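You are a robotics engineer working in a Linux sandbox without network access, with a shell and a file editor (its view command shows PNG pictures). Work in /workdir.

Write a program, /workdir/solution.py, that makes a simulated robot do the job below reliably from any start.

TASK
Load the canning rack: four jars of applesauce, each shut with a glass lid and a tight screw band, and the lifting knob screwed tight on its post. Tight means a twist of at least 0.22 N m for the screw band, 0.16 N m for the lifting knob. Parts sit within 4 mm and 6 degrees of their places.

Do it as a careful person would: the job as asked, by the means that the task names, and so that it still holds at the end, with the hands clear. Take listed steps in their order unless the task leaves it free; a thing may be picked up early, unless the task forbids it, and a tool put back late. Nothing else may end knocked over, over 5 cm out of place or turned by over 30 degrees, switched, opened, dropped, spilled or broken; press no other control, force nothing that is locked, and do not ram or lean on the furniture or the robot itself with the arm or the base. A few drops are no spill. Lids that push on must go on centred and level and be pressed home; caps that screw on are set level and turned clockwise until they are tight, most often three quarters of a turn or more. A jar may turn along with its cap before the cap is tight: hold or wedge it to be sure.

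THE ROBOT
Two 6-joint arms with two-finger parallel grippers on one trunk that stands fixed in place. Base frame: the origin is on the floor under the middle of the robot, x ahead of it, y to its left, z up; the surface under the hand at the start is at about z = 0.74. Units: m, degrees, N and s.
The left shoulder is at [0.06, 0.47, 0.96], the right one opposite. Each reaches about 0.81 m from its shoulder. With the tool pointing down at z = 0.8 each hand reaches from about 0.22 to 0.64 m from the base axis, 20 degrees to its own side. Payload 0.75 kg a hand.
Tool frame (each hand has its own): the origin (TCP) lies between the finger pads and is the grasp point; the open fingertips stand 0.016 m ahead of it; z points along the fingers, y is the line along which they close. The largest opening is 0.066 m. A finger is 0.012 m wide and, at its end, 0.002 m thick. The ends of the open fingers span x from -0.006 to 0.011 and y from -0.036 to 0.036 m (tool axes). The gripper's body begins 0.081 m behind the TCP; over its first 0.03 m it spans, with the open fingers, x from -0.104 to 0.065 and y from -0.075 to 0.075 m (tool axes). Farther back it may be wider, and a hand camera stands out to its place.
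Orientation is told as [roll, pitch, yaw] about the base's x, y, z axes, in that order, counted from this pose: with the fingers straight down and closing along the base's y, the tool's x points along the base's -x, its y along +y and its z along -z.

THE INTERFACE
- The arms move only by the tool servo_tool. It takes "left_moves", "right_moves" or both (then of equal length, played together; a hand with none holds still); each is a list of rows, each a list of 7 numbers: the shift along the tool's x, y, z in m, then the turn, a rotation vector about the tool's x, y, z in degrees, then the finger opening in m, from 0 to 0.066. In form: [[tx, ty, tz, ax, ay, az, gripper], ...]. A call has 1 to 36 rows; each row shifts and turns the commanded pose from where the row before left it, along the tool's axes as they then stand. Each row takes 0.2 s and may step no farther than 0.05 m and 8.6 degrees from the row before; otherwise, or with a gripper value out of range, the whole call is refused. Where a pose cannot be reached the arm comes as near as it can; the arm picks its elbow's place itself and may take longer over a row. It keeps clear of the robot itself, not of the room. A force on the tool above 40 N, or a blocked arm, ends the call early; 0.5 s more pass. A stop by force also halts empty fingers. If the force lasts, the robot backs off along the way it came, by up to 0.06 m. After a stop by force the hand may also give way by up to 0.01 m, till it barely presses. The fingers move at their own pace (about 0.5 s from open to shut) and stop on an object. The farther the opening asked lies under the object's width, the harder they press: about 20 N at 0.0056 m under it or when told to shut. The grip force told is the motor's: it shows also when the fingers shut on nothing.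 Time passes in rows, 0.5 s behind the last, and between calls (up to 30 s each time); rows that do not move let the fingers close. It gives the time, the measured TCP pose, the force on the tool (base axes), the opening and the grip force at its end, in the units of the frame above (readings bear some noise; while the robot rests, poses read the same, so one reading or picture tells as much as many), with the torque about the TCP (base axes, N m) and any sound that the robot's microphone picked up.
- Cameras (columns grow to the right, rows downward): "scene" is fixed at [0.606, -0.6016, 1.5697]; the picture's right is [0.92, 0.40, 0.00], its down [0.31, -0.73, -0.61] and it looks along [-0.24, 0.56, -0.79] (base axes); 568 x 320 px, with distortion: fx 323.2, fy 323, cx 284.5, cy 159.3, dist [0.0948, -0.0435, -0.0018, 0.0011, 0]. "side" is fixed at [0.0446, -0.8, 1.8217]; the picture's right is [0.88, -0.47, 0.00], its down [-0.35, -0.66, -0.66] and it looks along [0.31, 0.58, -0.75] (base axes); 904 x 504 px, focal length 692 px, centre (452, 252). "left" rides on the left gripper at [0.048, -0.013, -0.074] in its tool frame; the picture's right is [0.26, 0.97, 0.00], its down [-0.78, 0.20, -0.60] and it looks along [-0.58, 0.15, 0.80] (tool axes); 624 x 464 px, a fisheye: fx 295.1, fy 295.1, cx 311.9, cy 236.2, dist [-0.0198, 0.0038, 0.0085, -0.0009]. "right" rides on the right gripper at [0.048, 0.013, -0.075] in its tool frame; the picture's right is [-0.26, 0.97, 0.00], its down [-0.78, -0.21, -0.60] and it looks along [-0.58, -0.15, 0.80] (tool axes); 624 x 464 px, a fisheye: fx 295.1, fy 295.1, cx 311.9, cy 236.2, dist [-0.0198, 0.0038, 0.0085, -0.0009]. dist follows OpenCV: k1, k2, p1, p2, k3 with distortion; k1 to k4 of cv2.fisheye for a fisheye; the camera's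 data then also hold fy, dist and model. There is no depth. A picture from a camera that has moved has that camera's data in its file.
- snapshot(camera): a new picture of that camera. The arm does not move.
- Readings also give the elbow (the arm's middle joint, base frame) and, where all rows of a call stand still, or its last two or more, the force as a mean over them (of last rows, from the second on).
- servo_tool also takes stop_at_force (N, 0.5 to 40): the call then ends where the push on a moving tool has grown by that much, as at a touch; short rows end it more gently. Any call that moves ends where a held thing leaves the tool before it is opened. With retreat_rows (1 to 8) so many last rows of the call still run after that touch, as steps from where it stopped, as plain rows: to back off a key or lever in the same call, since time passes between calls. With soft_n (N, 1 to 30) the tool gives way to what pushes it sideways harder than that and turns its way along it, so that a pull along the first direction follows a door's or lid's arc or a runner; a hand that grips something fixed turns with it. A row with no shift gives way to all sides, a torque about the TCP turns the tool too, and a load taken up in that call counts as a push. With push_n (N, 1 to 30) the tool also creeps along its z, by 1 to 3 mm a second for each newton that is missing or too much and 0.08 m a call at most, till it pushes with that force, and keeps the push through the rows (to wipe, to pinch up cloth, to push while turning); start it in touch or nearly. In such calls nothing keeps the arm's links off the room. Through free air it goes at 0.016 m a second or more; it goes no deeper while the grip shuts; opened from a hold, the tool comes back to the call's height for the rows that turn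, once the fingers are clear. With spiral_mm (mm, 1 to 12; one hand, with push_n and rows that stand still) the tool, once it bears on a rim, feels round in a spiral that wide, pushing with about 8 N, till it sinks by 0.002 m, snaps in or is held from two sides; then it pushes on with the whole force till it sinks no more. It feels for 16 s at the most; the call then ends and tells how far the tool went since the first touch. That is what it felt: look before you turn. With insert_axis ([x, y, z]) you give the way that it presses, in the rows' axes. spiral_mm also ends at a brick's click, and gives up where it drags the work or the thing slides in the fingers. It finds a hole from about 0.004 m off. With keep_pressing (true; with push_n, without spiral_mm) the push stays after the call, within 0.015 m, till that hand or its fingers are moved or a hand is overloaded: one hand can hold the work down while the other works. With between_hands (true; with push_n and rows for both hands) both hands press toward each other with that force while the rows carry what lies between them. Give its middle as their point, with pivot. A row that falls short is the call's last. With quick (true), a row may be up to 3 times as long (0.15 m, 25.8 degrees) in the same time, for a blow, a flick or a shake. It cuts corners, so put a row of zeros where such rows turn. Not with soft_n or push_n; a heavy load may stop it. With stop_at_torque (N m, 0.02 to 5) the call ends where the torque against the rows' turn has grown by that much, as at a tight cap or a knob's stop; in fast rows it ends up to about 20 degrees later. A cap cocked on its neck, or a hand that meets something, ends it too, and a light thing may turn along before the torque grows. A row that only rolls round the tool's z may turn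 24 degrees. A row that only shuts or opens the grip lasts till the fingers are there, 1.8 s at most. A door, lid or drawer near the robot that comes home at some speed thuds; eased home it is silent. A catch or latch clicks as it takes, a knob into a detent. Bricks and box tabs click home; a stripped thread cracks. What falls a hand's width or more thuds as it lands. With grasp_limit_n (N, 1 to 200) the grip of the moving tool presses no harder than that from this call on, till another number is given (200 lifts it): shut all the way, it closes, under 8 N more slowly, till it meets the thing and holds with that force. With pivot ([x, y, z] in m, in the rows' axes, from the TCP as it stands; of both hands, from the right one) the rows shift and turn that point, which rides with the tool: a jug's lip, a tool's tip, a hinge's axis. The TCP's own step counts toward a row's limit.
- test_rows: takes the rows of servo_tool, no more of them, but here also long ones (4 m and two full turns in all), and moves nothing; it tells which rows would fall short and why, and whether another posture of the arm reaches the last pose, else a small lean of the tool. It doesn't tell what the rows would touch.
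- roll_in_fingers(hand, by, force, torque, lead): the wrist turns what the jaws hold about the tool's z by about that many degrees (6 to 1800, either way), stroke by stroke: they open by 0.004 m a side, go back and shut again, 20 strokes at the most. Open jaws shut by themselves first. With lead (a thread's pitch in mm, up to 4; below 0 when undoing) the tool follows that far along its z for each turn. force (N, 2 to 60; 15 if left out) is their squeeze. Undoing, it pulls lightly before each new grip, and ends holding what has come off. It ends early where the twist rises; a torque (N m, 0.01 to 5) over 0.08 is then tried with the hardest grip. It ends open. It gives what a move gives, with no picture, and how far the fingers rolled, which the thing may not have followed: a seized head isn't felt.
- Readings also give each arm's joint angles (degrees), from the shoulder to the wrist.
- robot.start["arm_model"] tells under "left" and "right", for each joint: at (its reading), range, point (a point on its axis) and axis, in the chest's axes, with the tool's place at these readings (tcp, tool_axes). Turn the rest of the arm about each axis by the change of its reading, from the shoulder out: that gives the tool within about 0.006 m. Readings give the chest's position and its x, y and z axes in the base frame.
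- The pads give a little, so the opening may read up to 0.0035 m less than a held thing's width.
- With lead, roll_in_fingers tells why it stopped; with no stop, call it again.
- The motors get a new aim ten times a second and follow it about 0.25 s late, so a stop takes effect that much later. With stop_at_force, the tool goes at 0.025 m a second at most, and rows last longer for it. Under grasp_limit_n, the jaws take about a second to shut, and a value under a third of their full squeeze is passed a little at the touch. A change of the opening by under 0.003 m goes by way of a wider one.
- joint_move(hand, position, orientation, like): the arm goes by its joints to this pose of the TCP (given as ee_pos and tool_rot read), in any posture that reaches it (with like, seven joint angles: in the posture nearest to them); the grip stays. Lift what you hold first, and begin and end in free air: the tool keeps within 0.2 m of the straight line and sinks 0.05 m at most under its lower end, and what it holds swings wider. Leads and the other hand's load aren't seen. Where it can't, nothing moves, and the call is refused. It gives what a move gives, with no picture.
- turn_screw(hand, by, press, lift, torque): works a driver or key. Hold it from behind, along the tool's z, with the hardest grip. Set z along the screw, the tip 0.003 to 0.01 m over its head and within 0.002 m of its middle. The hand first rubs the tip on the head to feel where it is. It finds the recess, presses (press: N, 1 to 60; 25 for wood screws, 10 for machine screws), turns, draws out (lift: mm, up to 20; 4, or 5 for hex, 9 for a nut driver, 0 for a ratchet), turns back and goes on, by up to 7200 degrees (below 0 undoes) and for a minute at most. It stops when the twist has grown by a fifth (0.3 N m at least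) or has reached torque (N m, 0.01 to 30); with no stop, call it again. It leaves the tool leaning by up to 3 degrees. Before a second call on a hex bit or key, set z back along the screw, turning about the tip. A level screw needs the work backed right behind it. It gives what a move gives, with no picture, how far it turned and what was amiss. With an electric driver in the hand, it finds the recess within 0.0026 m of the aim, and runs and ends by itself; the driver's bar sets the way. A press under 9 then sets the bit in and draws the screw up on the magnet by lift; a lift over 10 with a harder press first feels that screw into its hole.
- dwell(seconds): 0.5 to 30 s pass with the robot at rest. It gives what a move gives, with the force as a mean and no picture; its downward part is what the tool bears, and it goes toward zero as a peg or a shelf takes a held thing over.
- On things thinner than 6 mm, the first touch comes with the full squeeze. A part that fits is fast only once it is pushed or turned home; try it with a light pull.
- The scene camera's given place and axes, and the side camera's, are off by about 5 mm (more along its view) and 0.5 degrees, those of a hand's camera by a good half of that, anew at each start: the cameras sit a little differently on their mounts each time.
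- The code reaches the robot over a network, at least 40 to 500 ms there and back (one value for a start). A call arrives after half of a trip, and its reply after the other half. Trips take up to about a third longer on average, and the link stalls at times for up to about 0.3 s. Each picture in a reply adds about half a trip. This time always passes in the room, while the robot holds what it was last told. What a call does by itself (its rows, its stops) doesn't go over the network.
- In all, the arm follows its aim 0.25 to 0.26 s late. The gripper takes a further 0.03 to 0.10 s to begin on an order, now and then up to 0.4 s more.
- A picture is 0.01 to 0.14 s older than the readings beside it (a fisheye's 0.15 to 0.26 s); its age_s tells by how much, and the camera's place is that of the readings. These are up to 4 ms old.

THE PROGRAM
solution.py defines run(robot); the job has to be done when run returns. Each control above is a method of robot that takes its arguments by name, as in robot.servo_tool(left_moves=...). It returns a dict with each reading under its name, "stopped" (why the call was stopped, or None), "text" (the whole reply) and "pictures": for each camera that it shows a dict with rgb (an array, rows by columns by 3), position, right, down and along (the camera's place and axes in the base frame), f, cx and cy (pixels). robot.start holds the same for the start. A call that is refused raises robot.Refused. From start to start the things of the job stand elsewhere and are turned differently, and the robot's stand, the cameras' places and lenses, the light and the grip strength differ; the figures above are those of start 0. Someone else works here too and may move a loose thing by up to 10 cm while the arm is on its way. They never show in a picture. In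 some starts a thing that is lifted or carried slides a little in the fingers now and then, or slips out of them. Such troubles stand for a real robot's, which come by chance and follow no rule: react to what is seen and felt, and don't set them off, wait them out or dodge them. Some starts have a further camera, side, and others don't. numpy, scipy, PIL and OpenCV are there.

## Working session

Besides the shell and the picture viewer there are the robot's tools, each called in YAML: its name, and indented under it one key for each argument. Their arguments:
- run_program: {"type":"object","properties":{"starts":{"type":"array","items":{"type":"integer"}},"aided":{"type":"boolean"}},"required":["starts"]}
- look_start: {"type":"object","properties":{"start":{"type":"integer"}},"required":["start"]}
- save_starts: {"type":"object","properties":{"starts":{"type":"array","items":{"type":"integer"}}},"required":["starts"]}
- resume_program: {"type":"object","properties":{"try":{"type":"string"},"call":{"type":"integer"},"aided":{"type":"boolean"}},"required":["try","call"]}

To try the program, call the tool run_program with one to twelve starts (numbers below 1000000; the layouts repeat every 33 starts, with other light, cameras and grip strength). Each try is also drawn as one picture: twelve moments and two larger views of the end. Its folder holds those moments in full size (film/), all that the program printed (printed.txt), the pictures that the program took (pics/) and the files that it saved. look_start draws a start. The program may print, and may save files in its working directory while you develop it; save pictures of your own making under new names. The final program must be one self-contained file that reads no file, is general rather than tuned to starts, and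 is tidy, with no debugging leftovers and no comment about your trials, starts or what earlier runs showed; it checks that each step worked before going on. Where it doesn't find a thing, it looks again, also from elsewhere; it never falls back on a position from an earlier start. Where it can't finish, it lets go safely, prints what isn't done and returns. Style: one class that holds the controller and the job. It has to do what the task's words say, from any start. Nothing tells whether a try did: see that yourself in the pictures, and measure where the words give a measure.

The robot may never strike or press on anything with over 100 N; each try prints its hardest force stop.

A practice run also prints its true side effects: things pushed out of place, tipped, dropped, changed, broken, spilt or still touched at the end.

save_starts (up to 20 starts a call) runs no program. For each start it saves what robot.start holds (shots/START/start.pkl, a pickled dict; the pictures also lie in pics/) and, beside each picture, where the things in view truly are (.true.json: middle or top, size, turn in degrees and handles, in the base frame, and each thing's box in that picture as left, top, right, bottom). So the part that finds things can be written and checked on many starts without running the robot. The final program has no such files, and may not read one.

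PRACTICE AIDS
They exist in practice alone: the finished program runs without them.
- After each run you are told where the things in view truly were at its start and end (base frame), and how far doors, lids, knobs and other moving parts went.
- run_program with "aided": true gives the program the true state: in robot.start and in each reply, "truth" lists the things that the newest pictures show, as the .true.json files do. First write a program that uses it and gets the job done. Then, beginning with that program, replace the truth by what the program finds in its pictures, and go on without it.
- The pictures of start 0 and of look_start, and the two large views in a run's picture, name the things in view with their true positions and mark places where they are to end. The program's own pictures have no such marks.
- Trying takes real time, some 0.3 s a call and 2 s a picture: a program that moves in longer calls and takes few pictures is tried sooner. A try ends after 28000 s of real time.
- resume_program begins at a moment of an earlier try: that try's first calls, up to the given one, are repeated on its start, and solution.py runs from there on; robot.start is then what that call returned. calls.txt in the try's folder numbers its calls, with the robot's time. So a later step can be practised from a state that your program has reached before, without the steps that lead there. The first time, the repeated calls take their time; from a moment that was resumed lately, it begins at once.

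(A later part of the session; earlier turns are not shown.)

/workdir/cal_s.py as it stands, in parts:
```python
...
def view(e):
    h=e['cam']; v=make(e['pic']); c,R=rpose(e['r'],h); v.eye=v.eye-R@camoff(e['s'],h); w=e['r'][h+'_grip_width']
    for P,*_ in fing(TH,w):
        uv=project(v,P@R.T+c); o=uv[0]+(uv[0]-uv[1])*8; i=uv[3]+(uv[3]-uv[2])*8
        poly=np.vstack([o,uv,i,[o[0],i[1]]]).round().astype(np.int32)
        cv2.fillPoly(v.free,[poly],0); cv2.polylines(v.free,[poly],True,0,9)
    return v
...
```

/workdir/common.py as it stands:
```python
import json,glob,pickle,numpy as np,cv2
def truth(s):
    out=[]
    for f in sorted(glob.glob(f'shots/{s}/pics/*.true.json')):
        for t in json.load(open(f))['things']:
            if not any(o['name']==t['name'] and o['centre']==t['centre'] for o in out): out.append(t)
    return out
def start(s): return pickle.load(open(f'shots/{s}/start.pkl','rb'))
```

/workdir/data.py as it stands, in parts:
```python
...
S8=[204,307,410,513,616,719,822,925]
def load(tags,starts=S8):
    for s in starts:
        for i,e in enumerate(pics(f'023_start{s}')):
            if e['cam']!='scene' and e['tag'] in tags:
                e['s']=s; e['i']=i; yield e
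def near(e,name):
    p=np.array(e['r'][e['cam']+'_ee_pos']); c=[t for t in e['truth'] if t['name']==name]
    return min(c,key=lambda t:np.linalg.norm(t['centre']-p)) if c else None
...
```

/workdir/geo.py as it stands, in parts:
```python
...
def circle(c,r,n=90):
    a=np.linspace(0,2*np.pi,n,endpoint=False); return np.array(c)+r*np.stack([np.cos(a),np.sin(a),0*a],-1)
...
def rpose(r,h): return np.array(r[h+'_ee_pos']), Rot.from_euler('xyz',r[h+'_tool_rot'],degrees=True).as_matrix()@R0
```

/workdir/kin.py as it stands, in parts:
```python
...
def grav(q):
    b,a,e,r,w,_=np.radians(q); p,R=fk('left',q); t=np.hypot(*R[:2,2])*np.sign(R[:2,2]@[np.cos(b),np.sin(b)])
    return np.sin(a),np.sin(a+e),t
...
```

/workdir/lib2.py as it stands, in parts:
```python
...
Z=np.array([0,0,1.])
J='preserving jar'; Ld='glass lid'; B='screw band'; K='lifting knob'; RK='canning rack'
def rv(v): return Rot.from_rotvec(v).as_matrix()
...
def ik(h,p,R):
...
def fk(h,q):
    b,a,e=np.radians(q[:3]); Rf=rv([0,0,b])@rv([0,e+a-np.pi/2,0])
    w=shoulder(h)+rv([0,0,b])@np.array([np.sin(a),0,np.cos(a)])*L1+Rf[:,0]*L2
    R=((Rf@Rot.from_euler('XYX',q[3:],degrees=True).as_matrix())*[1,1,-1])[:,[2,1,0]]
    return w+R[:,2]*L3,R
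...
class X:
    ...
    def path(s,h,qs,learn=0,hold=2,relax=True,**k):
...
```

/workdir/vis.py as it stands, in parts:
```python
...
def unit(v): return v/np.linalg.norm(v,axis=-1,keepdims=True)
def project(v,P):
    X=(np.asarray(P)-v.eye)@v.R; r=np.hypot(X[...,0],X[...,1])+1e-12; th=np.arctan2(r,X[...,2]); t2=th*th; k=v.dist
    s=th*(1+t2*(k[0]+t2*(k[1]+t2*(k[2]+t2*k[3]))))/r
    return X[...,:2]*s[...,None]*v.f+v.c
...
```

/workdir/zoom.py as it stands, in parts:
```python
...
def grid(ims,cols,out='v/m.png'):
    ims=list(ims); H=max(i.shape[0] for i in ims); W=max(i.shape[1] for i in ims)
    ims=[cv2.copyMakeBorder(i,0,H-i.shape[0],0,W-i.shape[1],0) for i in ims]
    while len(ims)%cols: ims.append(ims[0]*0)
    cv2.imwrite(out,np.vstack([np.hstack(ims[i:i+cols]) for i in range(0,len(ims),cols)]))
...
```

View /workdir/v/lay.png

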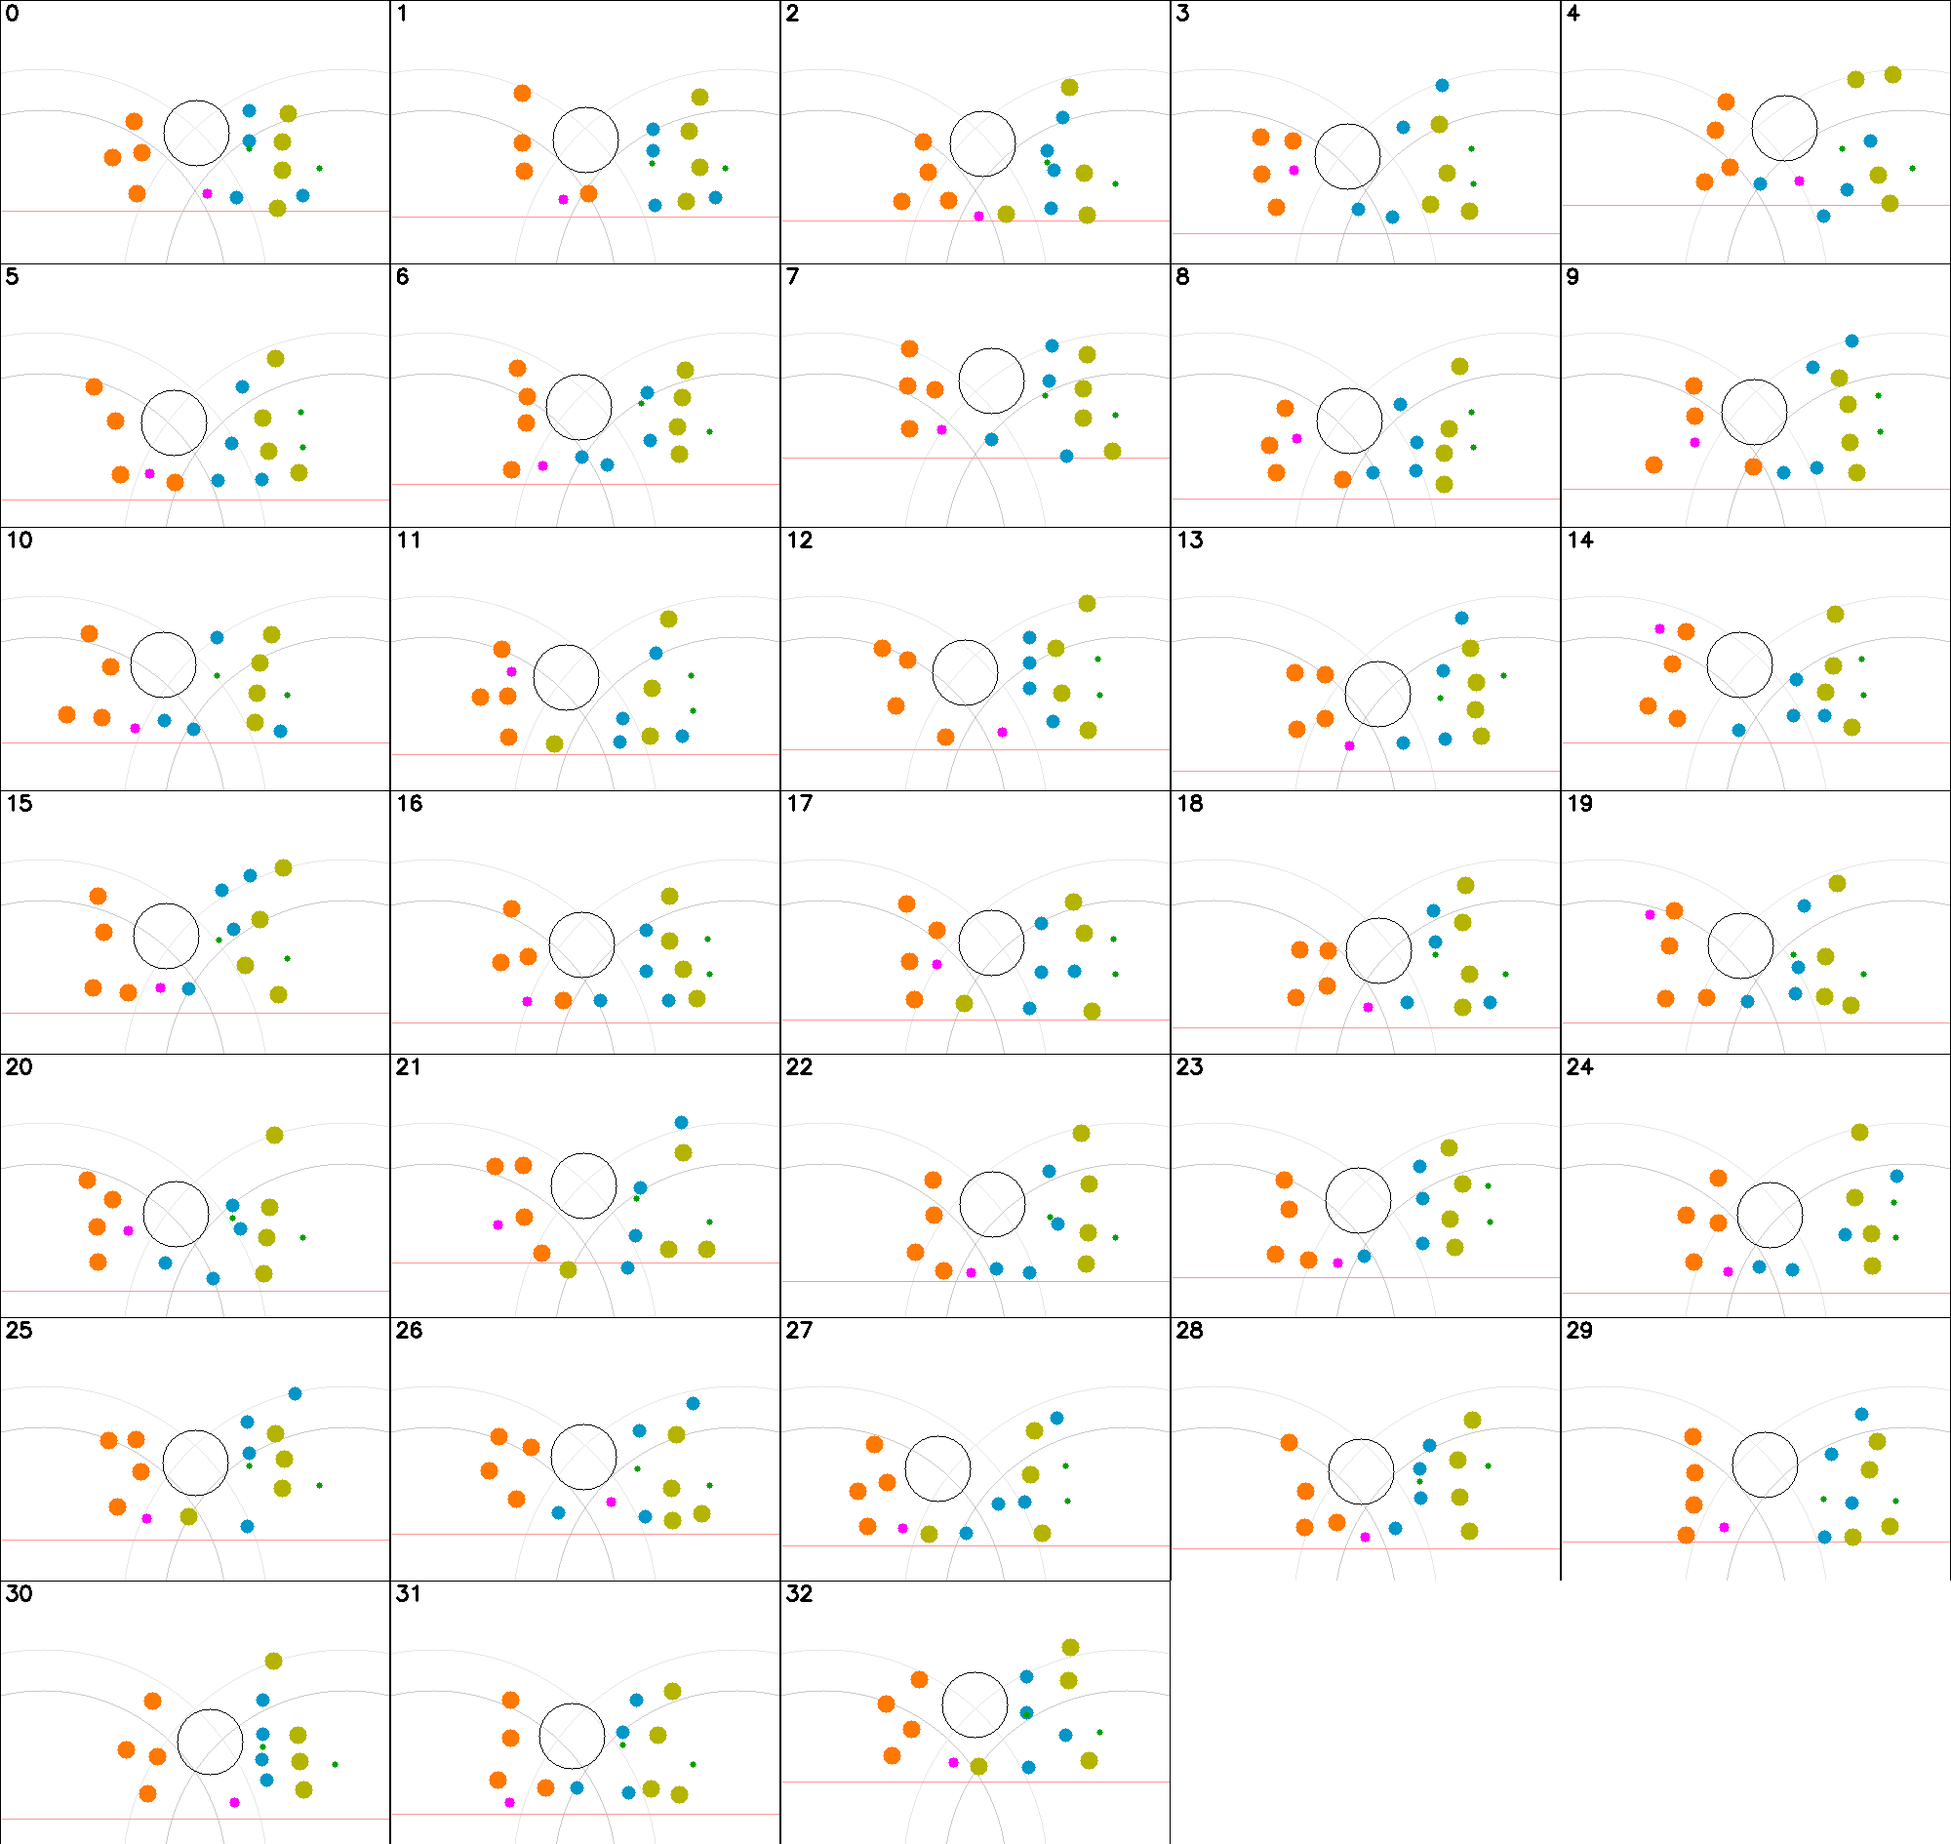

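```bash
cd /workdir; cat > calv.py <<'E'
from cal_s import *
from lib2 import ik,fk
from kin import grav
keys,XK,CK=pickle.load(open('kin.pkl','rb'))
def flex(q,c=CK):
    g=grav(q); return np.array([0,c[0]*(g[0]*.6+g[1]*.3+g[2]*.1),c[1]*(g[1]*.75+g[2]*.25),0,c[2]*g[2],0])
def cview(e):
    v=view(e); h=e['cam']; x=XK[keys.index((f"023_start{e['s']}",h))]; p,R=rpose(e['r'],h); q=ik(h,p,R)
    p1,R1=fk(h,q+x[:6]+flex(q)); p1=p1+x[9:]/1000
    v.eye=p1+R1@R.T@(v.eye-p); v.R=R1@rv(np.radians(x[6:9]))@R.T@v.R; v.tcp=p1,R1; return v
def rect(v,P,im):
    uv=project(v,P).astype(np.float32); return cv2.remap(im,uv[...,0],uv[...,1],cv2.INTER_LINEAR)
E
cat > t1.py <<'E'
from calv import *
ims=[]; g=np.arange(-.12,.12,.0004); A,B=np.meshgrid(g,g)
for z in (.745,.763):
  acc=0;n=0
  for e in load(('hi well','hi post','survey')):
    v=cview(e); t=near(e,'canning rack')
    if t is None: continue
    P=np.stack([A,B,0*A],-1)@rv(Z*np.radians(t['yaw'])).T+[*t['centre'][:2],z]
    w=rect(v,P,v.free)*(unit(v.eye-P)[...,2]>.8)/np.linalg.norm(v.eye-P,axis=-1)**2; acc=acc+rect(v,P,v.maps['grey'] if z<.75 else np.exp(v.l)/1.3)*w; n=n+w
  im=acc/(n+1e-9); ims.append(cv2.cvtColor(np.clip(im*255,0,255).astype(np.uint8),8))
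  if z<.75:
    k,lab,st,ce=cv2.connectedComponentsWithStats((im<.6).astype(np.uint8))
    for i in range(1,k):
        if 20<st[i,4]<2000: c=ce[i]*.4-120; print(np.round(c,1),'r %.1f at %.1f %.1f'%(np.sqrt(st[i,4]/np.pi)*.4,np.hypot(*c),np.degrees(np.arctan2(c[1],c[0]))))
grid(ims,2,'v/m2.png'); ims=[]
A,B=np.meshgrid(np.arange(.9,.1,-.0025),np.arange(.6,-.6,-.0025),indexing='ij'); P=np.stack([A,B,0*A+.74],-1)
for s in S8:
    best=np.zeros(A.shape); im=np.zeros((*A.shape,3),np.uint8)
    for e in load(('survey',),[s]):
        v=cview(e); tab=(np.hypot(v.a,v.b)<.09)*v.free
        w=rect(v,P,v.free)*(unit(v.eye-P)[...,2]+rect(v,P,tab.astype(np.float32))); m=w>best; best[m]=w[m]; im[m]=rect(v,P,v.rgb)[m][:,::-1]
    for x in (.2,.3): cv2.line(im,(0,int((.9-x)/.0025)),(20,int((.9-x)/.0025)),(0,0,255))
    for sy,r in((.47,.66),(-.47,.56)): cv2.circle(im,(int((.6-sy)/.0025),int((.9-.06)/.0025)),int(r/.0025),(255,0,0),1)
    cv2.putText(im,str(s%33),(4,20),0,.7,(0,0,255),2); ims.append(im)
grid(ims,4)
from common import truth
print({t['name']:t['size'] for s in range(33) for t in truth(s)})
E
python t1.py
```

```text
[-35.8 -87.8] r 1.4 at 94.8 -112.2
[-26.3 -83.9] r 1.1 at 87.9 -107.4
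[ 27.7 -79.7] r 1.3 at 84.3 -70.9
[-19.  -77.3] r 1.6 at 79.6 -103.8
[ -5.5 -61.1] r 1.5 at 61.4 -95.2
[-27.9 -53.7] r 3.8 at 60.5 -117.4
[ 22.9 -45.6] r 1.6 at 51.0 -63.3
[ 16.6 -44.9] r 1.4 at 47.9 -69.7
[-23.5 -40.6] r 2.8 at 46.9 -120.0
[ 69.1 -40.8] r 1.9 at 80.2 -30.5
[-34.3 -39.9] r 1.9 at 52.6 -130.7
[ 25.3 -40.2] r 1.5 at 47.5 -57.8
[-76.7 -31.9] r 2.8 at 83.0 -157.4
[ 44.4 -34.4] r 2.0 at 56.2 -37.7
[ 10.8 -30.5] r 1.7 at 32.4 -70.5
[-74.2 -23.7] r 1.8 at 77.9 -162.3
[-20.6 -23.3] r 1.6 at 31.1 -131.4
[-19.6  -2.2] r 2.3 at 19.7 -173.7
[-14.4  -4.9] r 1.3 at 15.2 -161.1
[22.5 11.4] r 1.4 at 25.2 26.9
[20.2 42. ] r 3.7 at 46.6 64.4
[-24.2  55.4] r 1.2 at 60.5 113.6
[36.3 57.9] r 2.1 at 68.3 57.9
[50.9 58.7] r 1.1 at 77.7 49.1
{'canning rack': [0.208, 0.208, 0.117], 'preserving jar': [0.056, 0.056, 0.068], 'glass lid': [0.048, 0.048, 0.013], 'screw band': [0.057, 0.057, 0.021], 'lifting knob': [0.036, 0.036, 0.034], 'lid board': [0.07, 0.3, 0.008], 'gear head': [0.044, 0.044, 0.052], 'motor unit': [0.048, 0.048, 0.12]}
```

View /workdir/v/m.png

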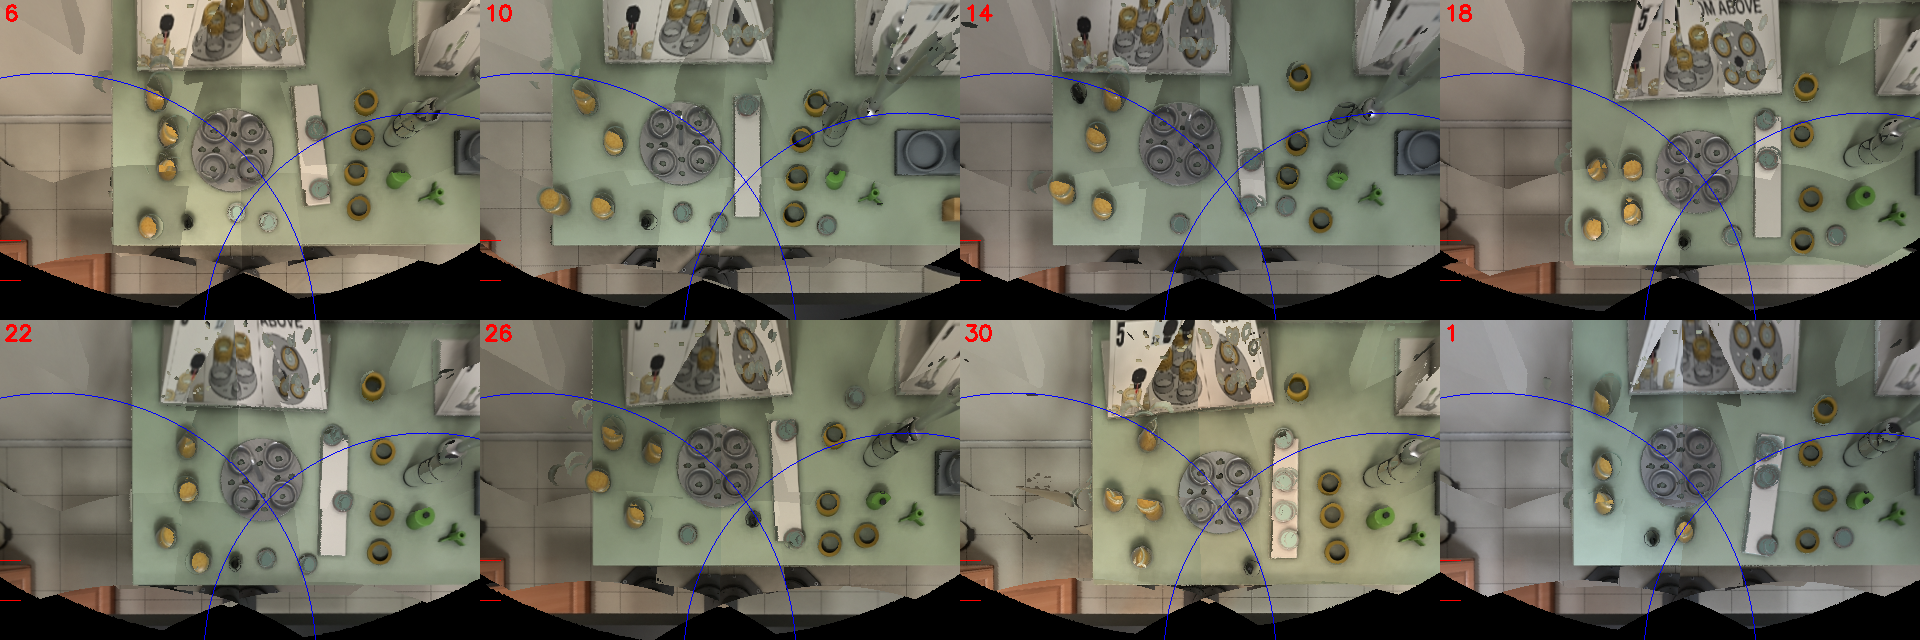

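View /workdir/v/m2.png

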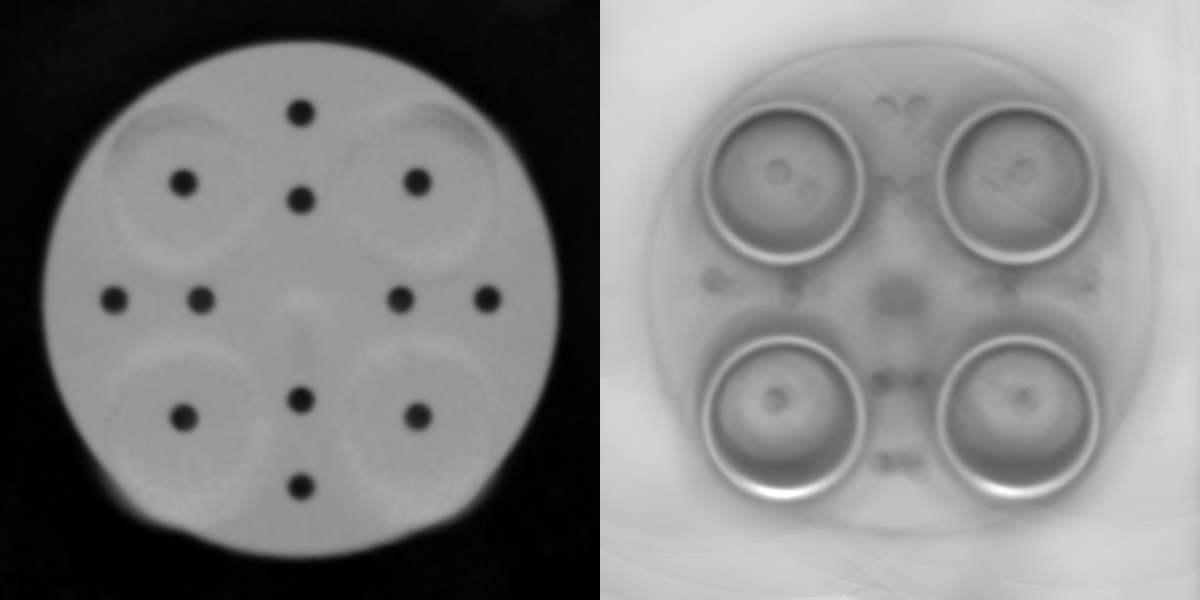

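```bash
cd /workdir
grep -l "stop_at_torque" exp*.py; for f in exp6.py exp7.py exp8.py exp12.py; do echo "## $f"; cut -c1-230 $f; done; python - <<'E'
import sys; sys.path.insert(0,'/workdir')
from common import start
m=start(0)['arm_model']['left']; print([(j['range']) for j in m['joints']] if 'joints' in m else m)
E
```

```text
exp12.py
## exp6.py
def main(x):
    h='right'; x.park('left'); W=np.array([.368,-.01]); R=down(azim(h,W))
    x.pick(h,Ld,[.355,-.405],.7605,down(azim(h,[.355,-.405])))
    x.move(h,[*W,.88],R,step=.04,turn=8); x.move(h,[*W,.85],R)
    x.over(h,Ld,[*W,.822],R); print('CALL lid over',len(x.log))
    p=x.pose(h)[0]; x.move(h,p-Z*.0135,R); x.show(h,'down'); x.jaw(h,.066); x.move(h,p+Z*.05,R); x.snap(h,'lidded'); x.show(h,'lid',Ld,J)
    x.pick(h,B,[.345,-.315],.7615,down(azim(h,[.345,-.315])))
    x.move(h,[*W,.88],R,step=.04,turn=8); x.move(h,[*W,.85],R)
    W=x.at(J,W)[:2]
    x.over(h,B,[*W,.832],R); print('CALL band over')
    p=x.pose(h)[0]; x.move(h,p-Z*.02,R); x.snap(h,'band on'); x.show(h,'down',B,J,Ld)
## exp7.py
def main(x):
    h='right'; x.snap(h,'s')
    def sh(tag):
        x.snap(h,tag); r=x.r; b=x.thing(B,[.369,-.01]); j=x.thing(J,[.369,-.01])
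        print(tag,r['right_ee_pos'],r['right_tool_rot'][2],r['right_contact_force'],'T',r['right_wrist_torque'][2],'b',b['centre'],b['yaw'],b['tilt'],'j',j['centre'],j['yaw'],j['tilt'],'rel',(j['yaw']-b['yaw'])%360)
    sh('0'); print(x.r['right_joint angles'])
    x.cmd[h]=(x.cmd[h][0],x.cmd[h][1])
    for i in range(4):
        x.call('servo_tool',right_moves=[[0,0,0.0002,0,0,20,0]]*2); sh('cw')
    x.extra()
    x.call('servo_tool',right_moves=[[0,0,-0.002,0,0,0,0]]+[[0,0,0,0,0,0,.066]]*3+[[0,0,0,0,0,-20,.066]]*15+[[0,0,0.002,0,0,0,.066]]+[[0,0,0,0,0,0,0]]*3); sh('regrip')
    for i in range(5):
        x.call('servo_tool',right_moves=[[0,0,0.0002,0,0,20,0]]*3); sh('cw')
    x.call('servo_tool',right_moves=[[0,0,-0.002,0,0,0,0]]+[[0,0,0,0,0,0,.066]]*3+[[0,0,0,0,0,-20,.066]]*8+[[0,0,0.002,0,0,0,.066]]+[[0,0,0,0,0,0,0]]*3); sh('regrip')
    x.sync(h); p,R=x.pose(h); x.move(h,p+Z*.02,R); sh('lift')
    x.move(h,p+Z*.12,R); sh('lift')
## exp8.py
def main(x):
    h='right'; g='left'; x.snap(h,'s')
    def sh(tag,cam=h):
        x.snap(cam,tag); r=x.r; b=x.thing(B,[.369,-.01,.92]); j=x.thing(J,[.369,-.01,.9])
        print(tag,r['right_ee_pos'],r['right_tool_rot'][2],'F',r['right_contact_force'],'T',r['right_wrist_torque'][2],r['left_wrist_torque'][2],'b',b['centre'],b['yaw'],b['tilt'],'j',j['centre'],j['yaw'],j['tilt'],'rel',(j['yaw']
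    p,R=x.pose(h); x.jm(h,p,R); sh('jm')
    c=x.at(J,[.369,-.01,.9]); az=azim(g,c); R=down(az,90); p=c-Z*.008
    x.jm(g,p-R[:,2]*.09,R); x.show(g,'jm')
    x.move(g,p-R[:,2]*.05,R,learn=.8); x.snap(g,'side0'); x.snap('side','side')
    print(x.settle(g,p-R[:,2]*.04,R,back=-R[:,2]*.012)); x.snap(g,'side1');x.show(g,'pre')
    x.move(g,p,R); x.snap(g,'side2'); x.show(g,'at'); x.jaw(g,0); x.show(g,'grip'); sh('grip'); x.snap(g,'side3'); x.snap('side','side'); x.snap('scene','side')
    x.call('servo_tool',right_moves=[[0,0,0,0,0,0,0]]*2); sh('0')
    for i in range(10):
        x.call('servo_tool',right_moves=[[0,0,0.0,0,0,5,0]]*2); sh('cw')
## exp12.py
def main(x):
    h='left'; C=[.496,.112]
    def sh(tag):
        x.snap(h,tag); r=x.r; b=x.thing(K,C); j=x.thing(RK,C)
        print(tag,r['left_ee_pos'],r['left_joint angles'][6],r['left_contact_force'],'T',r['left_wrist_torque'][2],r['left_grip_width'],'k',b['centre'][2],b['yaw'],'r',j['centre'][:2],j['yaw'],'rel',(j['yaw']-b['yaw'])%360)
    sh('0'); x.call('servo_tool',left_moves=[[0,0,-0.008,0,0,0,0]]*2+[[0,0,0,0,0,0,0]]); sh('ease')
    for k in range(6):
        for i in range(2):
            r=x.call('servo_tool',left_moves=[[0,0,0.0,0,0,16,0]]*10,stop_at_torque=.15); sh('cw')
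            if r['stopped']: break
        if r['stopped']: break
        x.call('servo_tool',left_moves=[[0,0,0,0,0,0,.05]]*1+[[0,0,0,0,0,-20,.05]]*16+[[0,0,0,0,0,0,0]]*2)
    for i in range(5): x.call('servo_tool',left_moves=[[0,0,0.0,0,0,2.5,0]]*2); sh('cw5')
{'at': [53.74, 25.86, 0.0, 63.74, 0.09, 91.13, 53.73], 'range': [[-175.0, 175.0], [-104.0, 70.0], [0.0, 0.0], [2.0, 178.0], [-175.0, 175.0], [-105.0, 126.0], [-175.0, 175.0]], 'point': [[0.06, 0.47, -0.048], [0.06, 0.47, 0.0], [0.06, 0.47, 0.0], [0.1691, 0.3213, 0.244], [0.2874, 0.16, 0.2454], [0.3465, 0.0794, 0.2461], [0.3456, 0.0803, 0.1414]], 'axis': [[0.0, 0.0, -1.0], [0.8064, 0.5914, 0.0], [0.0, 0.0, 0.0], [0.8064, 0.5914, 0.0], [-0.5914, 0.8064, -0.007], [0.8064, 0.5914, -0.0015], [0.0087, -0.0093, 0.9999]], 'slides': [False, False, False, False, False, False, False], 'tcp': [0.3448, 0.0812, 0.0464], 'tool_axes': [[-1.0, -0.0006, 0.0079], [-0.0005, 1.0, 0.0093], [-0.0079, 0.0093, -0.9999]]}
```

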